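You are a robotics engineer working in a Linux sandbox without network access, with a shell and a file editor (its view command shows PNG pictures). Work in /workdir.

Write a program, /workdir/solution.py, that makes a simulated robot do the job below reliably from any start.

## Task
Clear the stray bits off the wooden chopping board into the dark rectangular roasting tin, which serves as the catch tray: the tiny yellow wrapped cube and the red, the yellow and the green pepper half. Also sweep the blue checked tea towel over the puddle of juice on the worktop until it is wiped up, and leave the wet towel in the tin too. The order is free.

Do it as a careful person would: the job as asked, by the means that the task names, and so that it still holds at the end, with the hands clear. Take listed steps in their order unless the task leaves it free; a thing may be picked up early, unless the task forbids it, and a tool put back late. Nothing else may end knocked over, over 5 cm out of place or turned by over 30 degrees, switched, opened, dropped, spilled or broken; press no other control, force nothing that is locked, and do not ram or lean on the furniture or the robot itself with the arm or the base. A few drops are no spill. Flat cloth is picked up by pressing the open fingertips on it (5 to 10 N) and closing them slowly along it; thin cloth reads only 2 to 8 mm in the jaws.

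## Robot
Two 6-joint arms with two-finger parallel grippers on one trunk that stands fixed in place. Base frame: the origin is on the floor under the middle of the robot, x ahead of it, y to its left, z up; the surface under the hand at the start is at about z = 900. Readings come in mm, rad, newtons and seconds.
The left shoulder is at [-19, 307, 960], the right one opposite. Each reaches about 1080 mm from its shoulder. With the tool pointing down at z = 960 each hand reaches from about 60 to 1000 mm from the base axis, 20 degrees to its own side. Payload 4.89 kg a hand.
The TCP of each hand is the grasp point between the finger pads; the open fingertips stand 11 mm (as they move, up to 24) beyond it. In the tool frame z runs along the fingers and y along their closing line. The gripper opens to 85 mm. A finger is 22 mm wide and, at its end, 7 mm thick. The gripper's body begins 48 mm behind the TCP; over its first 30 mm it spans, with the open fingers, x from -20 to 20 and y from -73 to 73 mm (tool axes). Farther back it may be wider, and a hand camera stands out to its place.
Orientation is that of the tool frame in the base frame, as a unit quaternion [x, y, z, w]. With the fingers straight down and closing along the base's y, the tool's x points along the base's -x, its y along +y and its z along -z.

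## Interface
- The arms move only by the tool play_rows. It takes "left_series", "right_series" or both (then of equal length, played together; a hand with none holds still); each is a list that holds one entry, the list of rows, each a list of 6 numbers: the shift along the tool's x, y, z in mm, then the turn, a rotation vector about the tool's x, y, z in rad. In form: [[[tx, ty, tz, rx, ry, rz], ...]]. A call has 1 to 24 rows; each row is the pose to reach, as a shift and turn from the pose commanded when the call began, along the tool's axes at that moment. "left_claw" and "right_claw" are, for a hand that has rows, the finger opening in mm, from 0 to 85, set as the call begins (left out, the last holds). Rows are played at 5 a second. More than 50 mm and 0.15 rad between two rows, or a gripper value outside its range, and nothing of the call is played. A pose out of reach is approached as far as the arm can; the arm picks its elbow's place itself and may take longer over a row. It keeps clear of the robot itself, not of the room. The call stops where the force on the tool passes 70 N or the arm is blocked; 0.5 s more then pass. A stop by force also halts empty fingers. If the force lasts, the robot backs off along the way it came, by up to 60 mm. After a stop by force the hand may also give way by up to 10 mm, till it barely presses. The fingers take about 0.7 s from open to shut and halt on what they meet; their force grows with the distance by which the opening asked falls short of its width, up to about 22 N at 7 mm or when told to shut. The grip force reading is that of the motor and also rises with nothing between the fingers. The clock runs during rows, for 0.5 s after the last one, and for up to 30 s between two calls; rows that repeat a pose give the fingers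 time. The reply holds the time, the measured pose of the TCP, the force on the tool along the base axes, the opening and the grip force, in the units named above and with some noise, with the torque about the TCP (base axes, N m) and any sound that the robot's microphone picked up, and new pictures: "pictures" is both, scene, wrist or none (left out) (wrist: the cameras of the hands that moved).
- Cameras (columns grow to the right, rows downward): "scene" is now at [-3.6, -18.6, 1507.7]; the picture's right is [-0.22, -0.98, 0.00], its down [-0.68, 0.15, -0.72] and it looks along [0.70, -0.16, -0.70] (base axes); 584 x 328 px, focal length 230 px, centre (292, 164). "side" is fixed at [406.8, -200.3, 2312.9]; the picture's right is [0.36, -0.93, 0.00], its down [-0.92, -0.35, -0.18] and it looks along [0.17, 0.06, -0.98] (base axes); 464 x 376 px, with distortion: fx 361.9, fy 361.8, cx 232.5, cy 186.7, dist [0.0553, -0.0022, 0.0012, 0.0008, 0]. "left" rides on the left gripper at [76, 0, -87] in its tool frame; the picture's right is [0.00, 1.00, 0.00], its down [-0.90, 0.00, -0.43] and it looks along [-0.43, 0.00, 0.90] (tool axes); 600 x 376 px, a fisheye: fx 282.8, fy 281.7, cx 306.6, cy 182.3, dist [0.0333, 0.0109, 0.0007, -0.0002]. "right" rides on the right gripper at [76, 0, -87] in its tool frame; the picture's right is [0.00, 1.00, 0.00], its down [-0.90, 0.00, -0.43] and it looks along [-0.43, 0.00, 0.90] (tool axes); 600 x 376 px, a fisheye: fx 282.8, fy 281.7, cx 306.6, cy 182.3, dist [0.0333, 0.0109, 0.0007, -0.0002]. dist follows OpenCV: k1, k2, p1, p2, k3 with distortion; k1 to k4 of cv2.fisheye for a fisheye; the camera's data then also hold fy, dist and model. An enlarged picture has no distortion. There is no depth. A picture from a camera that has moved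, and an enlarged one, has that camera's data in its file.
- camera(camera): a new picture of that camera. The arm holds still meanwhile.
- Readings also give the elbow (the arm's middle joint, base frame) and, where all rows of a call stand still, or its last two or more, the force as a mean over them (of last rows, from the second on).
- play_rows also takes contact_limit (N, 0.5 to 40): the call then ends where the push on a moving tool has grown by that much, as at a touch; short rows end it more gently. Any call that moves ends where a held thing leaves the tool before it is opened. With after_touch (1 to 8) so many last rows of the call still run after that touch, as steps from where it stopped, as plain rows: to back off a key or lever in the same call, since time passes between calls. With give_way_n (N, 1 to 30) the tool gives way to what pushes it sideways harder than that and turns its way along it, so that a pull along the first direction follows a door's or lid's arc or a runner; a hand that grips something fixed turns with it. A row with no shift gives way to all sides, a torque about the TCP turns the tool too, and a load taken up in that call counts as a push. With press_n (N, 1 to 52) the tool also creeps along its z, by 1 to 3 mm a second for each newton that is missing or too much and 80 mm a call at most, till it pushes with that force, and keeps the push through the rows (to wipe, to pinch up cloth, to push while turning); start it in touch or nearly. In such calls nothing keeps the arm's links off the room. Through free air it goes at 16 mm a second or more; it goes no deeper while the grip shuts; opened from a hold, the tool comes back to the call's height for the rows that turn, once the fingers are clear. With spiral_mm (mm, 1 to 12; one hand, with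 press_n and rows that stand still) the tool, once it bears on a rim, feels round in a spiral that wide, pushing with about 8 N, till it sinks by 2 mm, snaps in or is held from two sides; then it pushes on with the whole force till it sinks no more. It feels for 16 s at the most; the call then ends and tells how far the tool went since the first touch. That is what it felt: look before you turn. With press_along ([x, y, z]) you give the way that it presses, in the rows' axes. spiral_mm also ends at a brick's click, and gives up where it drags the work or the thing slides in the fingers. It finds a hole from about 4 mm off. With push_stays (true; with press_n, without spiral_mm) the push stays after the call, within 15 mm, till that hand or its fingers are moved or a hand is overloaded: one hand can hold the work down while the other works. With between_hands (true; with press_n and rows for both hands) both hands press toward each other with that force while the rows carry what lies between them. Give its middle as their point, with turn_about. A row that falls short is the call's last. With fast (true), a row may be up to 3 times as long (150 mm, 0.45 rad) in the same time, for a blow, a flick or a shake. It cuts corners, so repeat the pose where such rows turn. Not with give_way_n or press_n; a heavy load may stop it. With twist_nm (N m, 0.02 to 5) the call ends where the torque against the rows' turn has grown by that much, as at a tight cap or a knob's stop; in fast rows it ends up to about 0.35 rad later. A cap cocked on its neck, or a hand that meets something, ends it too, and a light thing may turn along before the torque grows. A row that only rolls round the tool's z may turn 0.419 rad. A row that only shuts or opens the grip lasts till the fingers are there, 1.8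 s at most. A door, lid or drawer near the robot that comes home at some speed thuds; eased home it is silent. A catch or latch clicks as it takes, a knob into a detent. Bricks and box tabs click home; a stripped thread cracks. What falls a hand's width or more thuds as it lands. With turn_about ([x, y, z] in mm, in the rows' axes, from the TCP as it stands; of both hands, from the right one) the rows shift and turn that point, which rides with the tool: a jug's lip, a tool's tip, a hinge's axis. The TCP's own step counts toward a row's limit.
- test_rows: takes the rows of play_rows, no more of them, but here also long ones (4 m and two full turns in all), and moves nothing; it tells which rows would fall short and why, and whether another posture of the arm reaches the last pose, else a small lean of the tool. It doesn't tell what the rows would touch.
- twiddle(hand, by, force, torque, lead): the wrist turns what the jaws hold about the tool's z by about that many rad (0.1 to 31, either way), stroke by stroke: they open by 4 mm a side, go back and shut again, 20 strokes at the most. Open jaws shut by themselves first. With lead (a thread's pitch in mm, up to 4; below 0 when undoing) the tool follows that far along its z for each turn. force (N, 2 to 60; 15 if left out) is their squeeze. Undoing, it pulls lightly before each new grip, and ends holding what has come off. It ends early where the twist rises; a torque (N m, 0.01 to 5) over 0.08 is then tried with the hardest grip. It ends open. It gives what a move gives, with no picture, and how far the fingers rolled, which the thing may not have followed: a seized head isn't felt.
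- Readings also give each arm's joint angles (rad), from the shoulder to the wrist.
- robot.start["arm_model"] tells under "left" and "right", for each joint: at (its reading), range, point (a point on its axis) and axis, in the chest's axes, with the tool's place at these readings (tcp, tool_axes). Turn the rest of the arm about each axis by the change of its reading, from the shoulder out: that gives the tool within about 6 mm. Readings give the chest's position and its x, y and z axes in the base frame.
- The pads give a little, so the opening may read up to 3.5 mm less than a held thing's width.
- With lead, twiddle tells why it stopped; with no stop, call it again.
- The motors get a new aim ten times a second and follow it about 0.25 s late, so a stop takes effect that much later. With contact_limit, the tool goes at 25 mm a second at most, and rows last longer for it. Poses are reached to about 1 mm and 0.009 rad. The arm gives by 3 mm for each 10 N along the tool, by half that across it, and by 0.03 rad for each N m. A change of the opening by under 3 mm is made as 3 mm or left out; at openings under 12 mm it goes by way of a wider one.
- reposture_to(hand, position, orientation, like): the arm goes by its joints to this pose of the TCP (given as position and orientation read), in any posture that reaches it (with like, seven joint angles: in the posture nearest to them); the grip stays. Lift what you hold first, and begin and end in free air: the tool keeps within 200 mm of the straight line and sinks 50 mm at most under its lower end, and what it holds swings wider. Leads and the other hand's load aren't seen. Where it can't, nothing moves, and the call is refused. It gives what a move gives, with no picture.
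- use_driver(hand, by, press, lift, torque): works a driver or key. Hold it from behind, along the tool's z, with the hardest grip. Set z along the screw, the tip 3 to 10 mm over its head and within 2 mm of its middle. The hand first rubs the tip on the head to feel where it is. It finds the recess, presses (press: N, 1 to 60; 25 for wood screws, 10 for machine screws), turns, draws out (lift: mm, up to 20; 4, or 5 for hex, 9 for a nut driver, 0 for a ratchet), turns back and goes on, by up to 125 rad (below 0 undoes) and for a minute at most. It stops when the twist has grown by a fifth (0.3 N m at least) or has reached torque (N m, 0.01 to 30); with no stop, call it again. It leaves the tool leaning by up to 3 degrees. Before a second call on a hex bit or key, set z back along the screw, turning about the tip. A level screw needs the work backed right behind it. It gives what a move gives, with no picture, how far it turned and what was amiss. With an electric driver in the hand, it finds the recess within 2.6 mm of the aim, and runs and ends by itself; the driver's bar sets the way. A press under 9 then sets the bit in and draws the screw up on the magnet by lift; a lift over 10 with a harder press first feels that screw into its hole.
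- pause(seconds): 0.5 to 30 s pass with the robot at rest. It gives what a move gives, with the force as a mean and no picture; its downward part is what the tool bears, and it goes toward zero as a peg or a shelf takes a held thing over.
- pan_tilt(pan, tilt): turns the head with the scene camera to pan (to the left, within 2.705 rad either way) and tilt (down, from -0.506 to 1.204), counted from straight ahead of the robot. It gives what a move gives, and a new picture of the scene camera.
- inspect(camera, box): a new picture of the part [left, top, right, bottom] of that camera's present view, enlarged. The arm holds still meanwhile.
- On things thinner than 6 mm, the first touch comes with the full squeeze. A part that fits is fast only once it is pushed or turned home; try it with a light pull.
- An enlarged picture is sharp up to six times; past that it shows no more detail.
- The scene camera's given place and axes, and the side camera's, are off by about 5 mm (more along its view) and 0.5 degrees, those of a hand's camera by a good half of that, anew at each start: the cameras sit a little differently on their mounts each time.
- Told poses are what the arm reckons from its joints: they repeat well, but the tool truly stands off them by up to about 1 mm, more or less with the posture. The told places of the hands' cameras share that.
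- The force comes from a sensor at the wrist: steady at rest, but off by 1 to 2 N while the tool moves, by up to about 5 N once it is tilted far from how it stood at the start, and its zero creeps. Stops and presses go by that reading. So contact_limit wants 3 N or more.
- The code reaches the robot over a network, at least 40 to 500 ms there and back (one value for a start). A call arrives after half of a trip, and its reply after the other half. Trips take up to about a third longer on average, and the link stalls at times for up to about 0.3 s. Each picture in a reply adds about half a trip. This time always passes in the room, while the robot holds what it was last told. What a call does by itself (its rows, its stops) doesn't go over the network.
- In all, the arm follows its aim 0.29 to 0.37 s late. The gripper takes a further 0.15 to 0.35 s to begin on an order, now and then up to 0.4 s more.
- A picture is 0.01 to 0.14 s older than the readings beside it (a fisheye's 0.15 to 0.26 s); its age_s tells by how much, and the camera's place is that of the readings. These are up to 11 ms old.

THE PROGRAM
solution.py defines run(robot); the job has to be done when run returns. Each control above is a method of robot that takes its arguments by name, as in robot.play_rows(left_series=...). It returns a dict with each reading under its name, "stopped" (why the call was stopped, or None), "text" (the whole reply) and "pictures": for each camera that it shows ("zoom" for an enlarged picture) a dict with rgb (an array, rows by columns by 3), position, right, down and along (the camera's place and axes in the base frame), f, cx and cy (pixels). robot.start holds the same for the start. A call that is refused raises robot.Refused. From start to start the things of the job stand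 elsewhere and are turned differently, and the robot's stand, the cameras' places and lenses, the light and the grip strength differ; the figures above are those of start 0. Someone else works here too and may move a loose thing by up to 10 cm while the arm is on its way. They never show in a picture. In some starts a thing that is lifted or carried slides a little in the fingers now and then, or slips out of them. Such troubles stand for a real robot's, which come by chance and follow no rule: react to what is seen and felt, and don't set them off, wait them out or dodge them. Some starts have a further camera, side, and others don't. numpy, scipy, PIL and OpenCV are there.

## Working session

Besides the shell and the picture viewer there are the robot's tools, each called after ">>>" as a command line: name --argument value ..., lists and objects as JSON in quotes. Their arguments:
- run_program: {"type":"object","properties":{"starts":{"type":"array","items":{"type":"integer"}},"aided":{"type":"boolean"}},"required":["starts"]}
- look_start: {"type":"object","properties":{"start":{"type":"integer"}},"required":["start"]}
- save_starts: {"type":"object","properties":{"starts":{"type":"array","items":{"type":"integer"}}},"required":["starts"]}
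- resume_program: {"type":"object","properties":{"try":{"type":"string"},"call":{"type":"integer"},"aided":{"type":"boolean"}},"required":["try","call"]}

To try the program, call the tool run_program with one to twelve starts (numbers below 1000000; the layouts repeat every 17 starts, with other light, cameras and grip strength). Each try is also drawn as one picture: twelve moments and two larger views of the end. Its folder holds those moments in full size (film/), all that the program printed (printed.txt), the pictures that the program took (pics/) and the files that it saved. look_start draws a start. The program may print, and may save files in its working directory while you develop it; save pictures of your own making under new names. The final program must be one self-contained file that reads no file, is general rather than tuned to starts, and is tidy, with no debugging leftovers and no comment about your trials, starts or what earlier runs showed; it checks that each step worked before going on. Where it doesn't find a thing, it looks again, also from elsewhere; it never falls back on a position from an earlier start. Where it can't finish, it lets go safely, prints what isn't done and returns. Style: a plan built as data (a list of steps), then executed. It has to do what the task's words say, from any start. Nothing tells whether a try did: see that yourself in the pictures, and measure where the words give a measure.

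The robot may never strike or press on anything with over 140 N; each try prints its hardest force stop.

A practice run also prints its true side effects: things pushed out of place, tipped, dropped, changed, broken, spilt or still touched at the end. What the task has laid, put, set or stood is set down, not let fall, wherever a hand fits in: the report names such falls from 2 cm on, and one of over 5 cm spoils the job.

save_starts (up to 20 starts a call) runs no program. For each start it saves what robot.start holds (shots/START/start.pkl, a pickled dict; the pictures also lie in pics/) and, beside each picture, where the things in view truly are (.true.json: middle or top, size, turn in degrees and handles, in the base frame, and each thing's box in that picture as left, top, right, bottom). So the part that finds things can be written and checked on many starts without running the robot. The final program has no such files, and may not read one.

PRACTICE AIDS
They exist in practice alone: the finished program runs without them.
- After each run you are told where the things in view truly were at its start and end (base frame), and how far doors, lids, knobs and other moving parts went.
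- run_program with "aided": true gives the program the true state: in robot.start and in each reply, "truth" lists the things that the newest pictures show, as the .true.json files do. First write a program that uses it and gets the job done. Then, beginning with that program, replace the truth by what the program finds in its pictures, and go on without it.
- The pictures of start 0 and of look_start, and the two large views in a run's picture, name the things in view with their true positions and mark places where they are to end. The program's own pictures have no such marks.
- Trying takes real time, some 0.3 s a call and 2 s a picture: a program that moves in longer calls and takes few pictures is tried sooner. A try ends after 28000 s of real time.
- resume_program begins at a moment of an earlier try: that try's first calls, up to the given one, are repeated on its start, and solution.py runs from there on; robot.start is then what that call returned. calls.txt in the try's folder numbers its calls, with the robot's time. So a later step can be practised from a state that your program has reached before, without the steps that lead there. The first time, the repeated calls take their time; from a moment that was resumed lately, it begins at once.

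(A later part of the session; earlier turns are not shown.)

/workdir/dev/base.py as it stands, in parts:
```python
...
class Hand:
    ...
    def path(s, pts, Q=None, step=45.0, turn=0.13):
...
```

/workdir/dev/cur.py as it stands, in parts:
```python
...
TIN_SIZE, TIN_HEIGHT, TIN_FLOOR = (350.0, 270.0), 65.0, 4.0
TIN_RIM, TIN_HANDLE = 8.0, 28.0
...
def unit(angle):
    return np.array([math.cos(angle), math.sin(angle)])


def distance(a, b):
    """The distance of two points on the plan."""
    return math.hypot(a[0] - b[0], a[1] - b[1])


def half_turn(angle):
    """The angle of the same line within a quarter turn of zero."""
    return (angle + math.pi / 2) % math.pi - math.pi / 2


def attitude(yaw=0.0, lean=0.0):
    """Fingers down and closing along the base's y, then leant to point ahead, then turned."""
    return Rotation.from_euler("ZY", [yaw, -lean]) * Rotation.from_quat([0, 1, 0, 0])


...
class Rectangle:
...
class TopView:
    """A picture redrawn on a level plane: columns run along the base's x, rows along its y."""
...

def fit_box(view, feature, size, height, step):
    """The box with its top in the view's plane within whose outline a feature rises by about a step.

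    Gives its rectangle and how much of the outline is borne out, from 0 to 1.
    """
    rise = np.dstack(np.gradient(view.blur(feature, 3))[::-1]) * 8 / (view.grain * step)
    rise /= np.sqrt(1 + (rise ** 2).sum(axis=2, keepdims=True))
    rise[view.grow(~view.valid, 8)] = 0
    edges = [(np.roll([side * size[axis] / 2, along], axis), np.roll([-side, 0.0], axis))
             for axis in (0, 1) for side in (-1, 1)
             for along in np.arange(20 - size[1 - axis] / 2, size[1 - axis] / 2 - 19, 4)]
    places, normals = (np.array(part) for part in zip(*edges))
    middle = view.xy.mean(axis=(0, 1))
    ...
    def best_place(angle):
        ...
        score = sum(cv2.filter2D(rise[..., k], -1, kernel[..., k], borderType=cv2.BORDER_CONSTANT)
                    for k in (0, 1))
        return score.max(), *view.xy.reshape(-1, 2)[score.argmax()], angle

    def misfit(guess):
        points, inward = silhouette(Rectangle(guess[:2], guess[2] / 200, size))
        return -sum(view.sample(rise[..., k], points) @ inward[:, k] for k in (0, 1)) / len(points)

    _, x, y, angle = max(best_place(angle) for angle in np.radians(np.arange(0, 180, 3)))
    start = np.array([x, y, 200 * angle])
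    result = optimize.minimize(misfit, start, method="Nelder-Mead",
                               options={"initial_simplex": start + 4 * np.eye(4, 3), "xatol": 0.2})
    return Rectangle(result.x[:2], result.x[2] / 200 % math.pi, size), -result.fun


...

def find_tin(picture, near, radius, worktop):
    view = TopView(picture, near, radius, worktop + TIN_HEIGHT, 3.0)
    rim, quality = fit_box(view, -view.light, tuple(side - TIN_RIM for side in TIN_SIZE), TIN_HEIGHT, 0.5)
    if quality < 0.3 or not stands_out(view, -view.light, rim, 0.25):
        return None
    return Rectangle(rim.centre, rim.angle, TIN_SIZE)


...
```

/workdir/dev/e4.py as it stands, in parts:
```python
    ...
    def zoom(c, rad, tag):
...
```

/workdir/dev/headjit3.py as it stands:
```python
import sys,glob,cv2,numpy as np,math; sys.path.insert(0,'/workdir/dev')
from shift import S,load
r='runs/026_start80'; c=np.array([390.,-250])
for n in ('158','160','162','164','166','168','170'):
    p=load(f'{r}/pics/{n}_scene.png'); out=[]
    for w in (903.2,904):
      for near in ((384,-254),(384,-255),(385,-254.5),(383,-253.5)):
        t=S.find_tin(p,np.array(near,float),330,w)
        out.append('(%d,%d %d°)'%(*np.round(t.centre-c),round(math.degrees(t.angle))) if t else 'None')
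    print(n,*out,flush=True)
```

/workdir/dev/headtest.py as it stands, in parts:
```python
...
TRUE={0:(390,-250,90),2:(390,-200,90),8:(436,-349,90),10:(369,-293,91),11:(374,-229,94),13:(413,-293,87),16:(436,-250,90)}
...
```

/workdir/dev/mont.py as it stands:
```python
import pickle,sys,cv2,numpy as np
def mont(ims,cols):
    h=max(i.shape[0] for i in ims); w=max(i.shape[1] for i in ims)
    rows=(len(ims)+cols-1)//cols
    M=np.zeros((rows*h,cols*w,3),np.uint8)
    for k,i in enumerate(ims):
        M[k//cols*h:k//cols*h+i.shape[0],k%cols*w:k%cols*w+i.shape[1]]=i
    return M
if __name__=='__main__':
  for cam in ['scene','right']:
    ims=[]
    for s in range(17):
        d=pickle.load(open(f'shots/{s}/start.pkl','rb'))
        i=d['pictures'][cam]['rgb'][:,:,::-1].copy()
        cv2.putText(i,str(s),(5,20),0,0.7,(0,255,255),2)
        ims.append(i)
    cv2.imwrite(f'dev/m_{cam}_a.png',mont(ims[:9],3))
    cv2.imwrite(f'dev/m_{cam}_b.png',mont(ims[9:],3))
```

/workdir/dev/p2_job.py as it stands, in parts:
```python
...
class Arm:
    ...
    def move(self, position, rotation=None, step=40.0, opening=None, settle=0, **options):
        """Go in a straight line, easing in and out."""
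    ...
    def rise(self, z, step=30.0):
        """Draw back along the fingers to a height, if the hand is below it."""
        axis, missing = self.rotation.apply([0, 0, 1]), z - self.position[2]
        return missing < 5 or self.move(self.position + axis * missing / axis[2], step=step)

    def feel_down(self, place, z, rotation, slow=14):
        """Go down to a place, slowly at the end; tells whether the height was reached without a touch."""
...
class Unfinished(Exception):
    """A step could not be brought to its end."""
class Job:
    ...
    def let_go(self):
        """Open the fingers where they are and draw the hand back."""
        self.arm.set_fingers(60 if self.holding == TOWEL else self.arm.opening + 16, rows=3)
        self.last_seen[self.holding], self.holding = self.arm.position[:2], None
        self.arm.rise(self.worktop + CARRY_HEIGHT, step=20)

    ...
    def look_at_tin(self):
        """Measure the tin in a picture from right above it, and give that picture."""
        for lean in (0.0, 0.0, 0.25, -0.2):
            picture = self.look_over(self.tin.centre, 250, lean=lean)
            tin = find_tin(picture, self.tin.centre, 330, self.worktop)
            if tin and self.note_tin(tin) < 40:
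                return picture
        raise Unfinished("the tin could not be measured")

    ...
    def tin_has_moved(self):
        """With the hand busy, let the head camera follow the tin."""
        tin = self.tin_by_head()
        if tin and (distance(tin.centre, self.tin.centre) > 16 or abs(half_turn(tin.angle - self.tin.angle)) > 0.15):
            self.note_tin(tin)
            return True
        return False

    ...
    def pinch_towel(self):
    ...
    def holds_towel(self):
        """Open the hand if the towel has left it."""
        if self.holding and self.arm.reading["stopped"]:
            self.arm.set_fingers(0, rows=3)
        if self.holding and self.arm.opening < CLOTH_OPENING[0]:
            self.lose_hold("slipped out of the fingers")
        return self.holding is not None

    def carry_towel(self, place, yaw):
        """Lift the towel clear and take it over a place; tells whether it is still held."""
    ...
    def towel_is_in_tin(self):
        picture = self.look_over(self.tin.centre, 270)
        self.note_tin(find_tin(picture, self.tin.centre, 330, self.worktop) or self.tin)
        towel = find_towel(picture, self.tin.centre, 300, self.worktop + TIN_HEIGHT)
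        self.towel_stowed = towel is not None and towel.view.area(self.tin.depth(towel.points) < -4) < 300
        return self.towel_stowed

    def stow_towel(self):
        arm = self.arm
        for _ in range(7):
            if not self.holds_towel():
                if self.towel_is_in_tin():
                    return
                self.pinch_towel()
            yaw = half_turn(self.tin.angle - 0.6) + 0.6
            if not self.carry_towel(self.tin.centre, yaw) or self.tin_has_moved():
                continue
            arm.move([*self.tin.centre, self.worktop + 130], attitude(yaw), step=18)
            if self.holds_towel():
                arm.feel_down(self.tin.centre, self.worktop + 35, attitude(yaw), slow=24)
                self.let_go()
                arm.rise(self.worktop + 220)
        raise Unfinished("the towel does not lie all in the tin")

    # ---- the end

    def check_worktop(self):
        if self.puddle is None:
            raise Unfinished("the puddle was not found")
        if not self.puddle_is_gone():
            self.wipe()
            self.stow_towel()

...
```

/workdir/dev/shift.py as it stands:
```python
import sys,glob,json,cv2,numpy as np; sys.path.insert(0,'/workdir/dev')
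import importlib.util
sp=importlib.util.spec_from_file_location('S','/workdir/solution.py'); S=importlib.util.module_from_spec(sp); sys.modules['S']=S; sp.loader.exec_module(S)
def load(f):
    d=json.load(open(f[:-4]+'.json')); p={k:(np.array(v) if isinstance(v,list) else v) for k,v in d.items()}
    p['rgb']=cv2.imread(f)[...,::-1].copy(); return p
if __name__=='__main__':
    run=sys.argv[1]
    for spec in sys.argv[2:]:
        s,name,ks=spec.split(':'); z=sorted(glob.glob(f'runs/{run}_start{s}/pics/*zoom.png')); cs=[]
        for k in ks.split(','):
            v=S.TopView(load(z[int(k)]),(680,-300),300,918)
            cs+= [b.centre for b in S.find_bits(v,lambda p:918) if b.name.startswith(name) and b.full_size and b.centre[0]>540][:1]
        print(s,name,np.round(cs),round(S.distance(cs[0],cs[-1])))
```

View /workdir/dev/v.png

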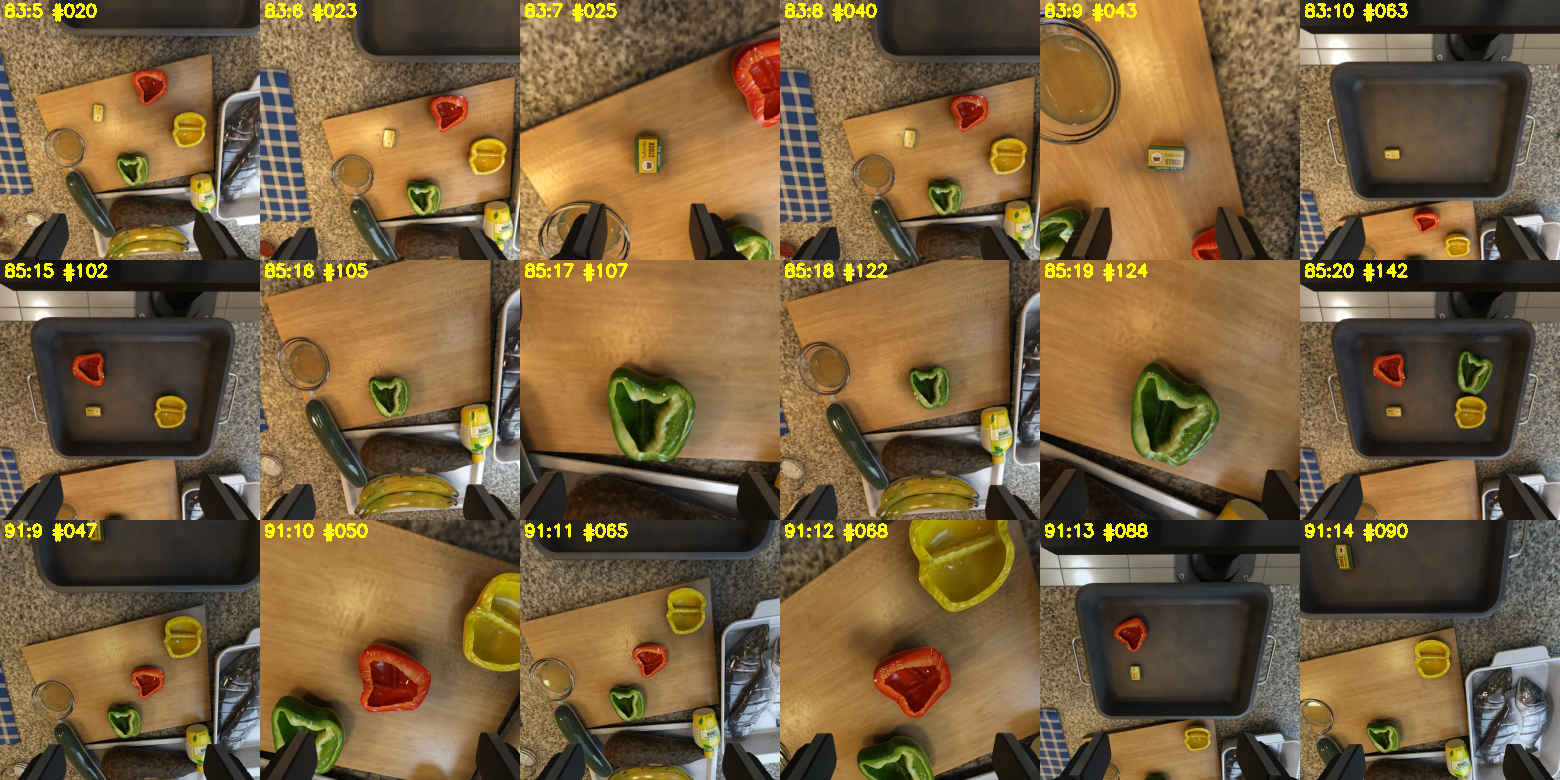

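```bash
cd /workdir
cp dev/p1_vision.py dev/p1_v025.py; cp dev/p2_job.py dev/p2_v025.py
sed -i 's/for w in (903.2,904)/for w in (901.5,902.2)/' dev/headjit3.py && python dev/headjit3.py
python - <<'E'
import re
p=open('/workdir/dev/p1_vision.py').read()
def rep(s,a,b):
    assert s.count(a)==1,(s.count(a),a); return s.replace(a,b)
p=rep(p,'''def fit_box(view, feature, size, height, step):
    """The box with its top in the view's plane within whose outline a feature rises by about a step.

    Gives its rectangle and how much of the outline is borne out, from 0 to 1.
    """''','''def fit_box(view, feature, size, height, step, expected=None):
    """The box with its top in the view's plane within whose outline a feature rises by about a step.

    Gives its rectangle and how much of the outline is borne out, from 0 to 1. A box that is partly
    hidden fits in several ways, so an expected place is given up only for a clearly better one.
    """''')
p=rep(p,'''    _, x, y, angle = max(best_place(angle) for angle in np.radians(np.arange(0, 180, 3)))
    start = np.array([x, y, 200 * angle])
    result = optimize.minimize(misfit, start, method="Nelder-Mead",
                               options={"initial_simplex": start + 4 * np.eye(4, 3), "xatol": 0.2})
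    return Rectangle(result.x[:2], result.x[2] / 200 % math.pi, size), -result.fun
''','''    def refine(x, y, angle):
        start = np.array([x, y, 200 * angle])
        result = optimize.minimize(misfit, start, method="Nelder-Mead",
                                   options={"initial_simplex": start + 4 * np.eye(4, 3), "xatol": 0.2})
        return Rectangle(result.x[:2], result.x[2] / 200 % math.pi, size), -result.fun

    best = refine(*max(best_place(angle) for angle in np.radians(np.arange(0, 180, 3)))[1:])
    unmoved = expected and refine(*expected.centre, expected.angle)
    return unmoved if unmoved and unmoved[1] > best[1] - 0.1 else best
''')
p=rep(p,'''def find_tin(picture, near, radius, worktop):
    view = TopView(picture, near, radius, worktop + TIN_HEIGHT, 3.0)
    rim, quality = fit_box(view, -view.light, tuple(side - TIN_RIM for side in TIN_SIZE), TIN_HEIGHT, 0.5)''',
'''def find_tin(picture, near, radius, worktop, expected=None):
    view = TopView(picture, near, radius, worktop + TIN_HEIGHT, 3.0)
    rim, quality = fit_box(view, -view.light, tuple(side - TIN_RIM for side in TIN_SIZE), TIN_HEIGHT, 0.5, expected)''')
open('/workdir/dev/p1_vision.py','w').write(p)

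j=open('/workdir/dev/p2_job.py').read()
j=rep(j,'''        tin = find_tin(picture, self.tin.centre, 330, self.worktop)
        return tin and Rectangle(tin.centre + self.head_shift, tin.angle, TIN_SIZE)''',
'''        expected = Rectangle(self.tin.centre - self.head_shift, self.tin.angle, TIN_SIZE)
        tin = find_tin(picture, self.tin.centre, 330, self.worktop, expected)
        return tin and Rectangle(tin.centre + self.head_shift, tin.angle, TIN_SIZE)''')
a=j.index('    def stow_towel(self):'); b=j.index('    # ---- the end')
j=j[:a]+'''    def lower_towel_into_tin(self):
        arm = self.arm
        for _ in range(3):
            place, yaw = self.tin.centre, half_turn(self.tin.angle - 0.6) + 0.6
            if not self.carry_towel(place, yaw):
                return
            if not self.tin_has_moved():
                break
        arm.move([*place, self.worktop + 130], attitude(yaw), step=18)
        if self.holds_towel():
            arm.feel_down(place, self.worktop + 35, attitude(yaw), slow=24)
            self.let_go()
            arm.rise(self.worktop + 220)

    def stow_towel(self):
        for attempt in range(7):
            if attempt:
                self.pinch_towel()
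            if self.holds_towel():
                self.lower_towel_into_tin()
            if self.towel_is_in_tin():
                return
        raise Unfinished("the towel does not lie all in the tin")

'''+j[b:]
open('/workdir/dev/p2_job.py','w').write(j)
E
cat dev/p1_vision.py dev/p2_job.py > dev/cur.py && python -m py_compile dev/cur.py && diff dev/solution_v025.py dev/cur.py | head -120; awk 'length>120' dev/cur.py
```

```text
158 (-10,-6 90°) (-10,-7 90°) (31,28 1°) (32,29 0°) (31,29 1°) (-10,-7 90°) (31,29 1°) (-11,-5 90°)
160 (-10,-5 89°) (-9,-6 89°) (-9,-6 90°) (-10,-5 89°) (-10,-6 90°) (-10,-7 90°) (-10,-6 90°) (-10,-5 89°)
162 (30,28 0°) (-10,-7 90°) (31,28 1°) (32,28 0°) (30,29 1°) (30,29 1°) (31,28 1°) (32,28 0°)
164 (-10,-5 89°) (-10,-6 89°) (-9,-6 90°) (-10,-5 89°) (-10,-6 90°) (-10,-7 90°) (-10,-6 90°) (-10,-5 89°)
166 (-10,-6 90°) (31,28 1°) (31,27 0°) (32,28 0°) (30,28 0°) (31,28 1°) (31,27 0°) (32,28 0°)
168 (-10,-6 90°) (-10,-7 90°) (-9,-6 90°) (-10,-5 89°) (-10,-6 90°) (-8,8 94°) (-7,8 94°) (-10,-5 89°)
170 (-10,-6 90°) (-10,-7 90°) (-9,-9 90°) (-10,-5 90°) (-10,-9 90°) (-10,-7 90°) (-10,-9 90°) (-11,-8 90°)
214c214
< def fit_box(view, feature, size, height, step):
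---
> def fit_box(view, feature, size, height, step, expected=None):
217c217,218
<     Gives its rectangle and how much of the outline is borne out, from 0 to 1.
---
>     Gives its rectangle and how much of the outline is borne out, from 0 to 1. A box that is partly
>     hidden fits in several ways, so an expected place is given up only for a clearly better one.
247,251c248,256
<     _, x, y, angle = max(best_place(angle) for angle in np.radians(np.arange(0, 180, 3)))
<     start = np.array([x, y, 200 * angle])
<     result = optimize.minimize(misfit, start, method="Nelder-Mead",
<                                options={"initial_simplex": start + 4 * np.eye(4, 3), "xatol": 0.2})
<     return Rectangle(result.x[:2], result.x[2] / 200 % math.pi, size), -result.fun
---
>     def refine(x, y, angle):
>         start = np.array([x, y, 200 * angle])
>         result = optimize.minimize(misfit, start, method="Nelder-Mead",
>                                    options={"initial_simplex": start + 4 * np.eye(4, 3), "xatol": 0.2})
>         return Rectangle(result.x[:2], result.x[2] / 200 % math.pi, size), -result.fun
> 
>     best = refine(*max(best_place(angle) for angle in np.radians(np.arange(0, 180, 3)))[1:])
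>     unmoved = expected and refine(*expected.centre, expected.angle)
>     return unmoved if unmoved and unmoved[1] > best[1] - 0.1 else best
261c266
< def find_tin(picture, near, radius, worktop):
---
> def find_tin(picture, near, radius, worktop, expected=None):
263c268
<     rim, quality = fit_box(view, -view.light, tuple(side - TIN_RIM for side in TIN_SIZE), TIN_HEIGHT, 0.5)
---
>     rim, quality = fit_box(view, -view.light, tuple(side - TIN_RIM for side in TIN_SIZE), TIN_HEIGHT, 0.5, expected)
774c779,780
<         tin = find_tin(picture, self.tin.centre, 330, self.worktop)
---
>         expected = Rectangle(self.tin.centre - self.head_shift, self.tin.angle, TIN_SIZE)
>         tin = find_tin(picture, self.tin.centre, 330, self.worktop, expected)
1146c1152
<     def stow_towel(self):
---
>     def lower_towel_into_tin(self):
1148,1151c1154,1168
<         for _ in range(7):
<             if not self.holds_towel():
<                 if self.towel_is_in_tin():
<                     return
---
>         for _ in range(3):
>             place, yaw = self.tin.centre, half_turn(self.tin.angle - 0.6) + 0.6
>             if not self.carry_towel(place, yaw):
>                 return
>             if not self.tin_has_moved():
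>                 break
>         arm.move([*place, self.worktop + 130], attitude(yaw), step=18)
>         if self.holds_towel():
>             arm.feel_down(place, self.worktop + 35, attitude(yaw), slow=24)
>             self.let_go()
>             arm.rise(self.worktop + 220)
> 
>     def stow_towel(self):
>         for attempt in range(7):
>             if attempt:
1153,1156d1169
<             yaw = half_turn(self.tin.angle - 0.6) + 0.6
<             if not self.carry_towel(self.tin.centre, yaw) or self.tin_has_moved():
<                 continue
<             arm.move([*self.tin.centre, self.worktop + 130], attitude(yaw), step=18)
1158,1160c1171,1173
<                 arm.feel_down(self.tin.centre, self.worktop + 35, attitude(yaw), slow=24)
<                 self.let_go()
<                 arm.rise(self.worktop + 220)
---
>                 self.lower_towel_into_tin()
>             if self.towel_is_in_tin():
>                 return
```

```bash
cd /workdir && cat > dev/headtest2.py <<'E'
import sys,glob,cv2,numpy as np,math; sys.path.insert(0,'/workdir/dev')
from shift import load
import cur as S
from headtest import TRUE
from multiprocessing import Pool
cv2.setNumThreads(1)
def one(r):
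    s=int(r.split('start')[1]); t=TRUE.get(s%17,TRUE[0]); rng=np.random.default_rng(s)
    tin=S.Rectangle(np.array(t[:2],float)+rng.uniform(-3,3,2),math.radians(t[2]),S.TIN_SIZE); w=rng.uniform(900,902.5)
    if s==80: tin=S.Rectangle(np.array([384.,-254.]),math.radians(91),S.TIN_SIZE); w=902.2
    fs=sorted(glob.glob(r+'/pics/*scene.png'))[2:]
    def head(f,believed,shift):
        h=S.find_tin(load(f),believed.centre,330,w,S.Rectangle(believed.centre-shift,believed.angle,S.TIN_SIZE))
        return h and S.Rectangle(h.centre+shift,h.angle,S.TIN_SIZE)
    shift=tin.centre-head(fs[0],tin,np.zeros(2)).centre; out=[]
    for f in fs[1:]:
        h=head(f,tin,shift)
        a=(S.distance(h.centre,tin.centre),abs(S.half_turn(h.angle-tin.angle))) if h else (-1,-1)
        d=rng.uniform(30,100); b=S.Rectangle(tin.centre+d*S.unit(rng.uniform(0,6.28)),tin.angle+rng.uniform(-.1,.1),S.TIN_SIZE)
        h=head(f,b,shift)
        out.append((s,int(f[-13:-10]),*a,d,S.distance(h.centre,tin.centre) if h else -1))
    return out
if __name__=='__main__':
    with Pool(2) as P: A=np.array(sum(P.map(one,sorted(glob.glob('runs/02[56]_start*'))),[]))
    np.set_printoptions(suppress=True,precision=2)
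    print(len(A),'unmoved: error pct',np.percentile(A[:,2],[50,90,99,100]),'none',(A[:,2]<0).sum(),'false alarms',A[(A[:,2]>16)|(A[:,3]>.15)])
    print('moved: error pct',np.percentile(A[:,5],[50,90,95,100]),'none',(A[:,5]<0).sum()); print(A[A[:,5]>20])
E
time python dev/headtest2.py
```

```text
151 unmoved: error pct [ 0.99  3.02  8.2  14.4 ] none 0 false alarms []
moved: error pct [ 1.32  3.74 10.85 45.92] none 0
[[ 76.   116.     3.85   0.03  52.75  23.4 ]
 [ 79.   158.     3.68   0.01  49.23  45.92]]
real	1m24.116s
user	2m20.951s
sys	0m0.901s
```

```bash
cd /workdir && cat dev/p1_vision.py dev/p2_job.py > solution.py && cp solution.py dev/solution_v028.py
cat > dev/around.py <<'E'
# top views of the board's surroundings before the first pick and after the last
import sys,glob,cv2,numpy as np; sys.path.insert(0,'/workdir/dev')
from shift import S,load
from mont import mont
ims=[]
for r in sys.argv[1:]:
    P=[load(f) for f in sorted(glob.glob(f'runs/{r}/pics/*zoom.png'))]
    same=[p for p in P[6:] if np.linalg.norm(p['position']-P[5]['position'])<12]
    for p in (P[5],same[-1]):
        im=cv2.resize(p['rgb'][...,::-1],(400,400),interpolation=cv2.INTER_AREA); cv2.putText(im,r[-2:],(4,16),0,0.6,(0,255,255),2); ims.append(im)
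cv2.imwrite('dev/v.png',mont(ims,4))
E
python dev/around.py 025_start76 025_start78 026_start81 026_start85
```

```text
Traceback (most recent call last):
  File "/workdir/dev/around.py", line 9, in <module>
    for p in (P[5],same[-1]):
                   ~~~~^^^^
IndexError: list index out of range
```

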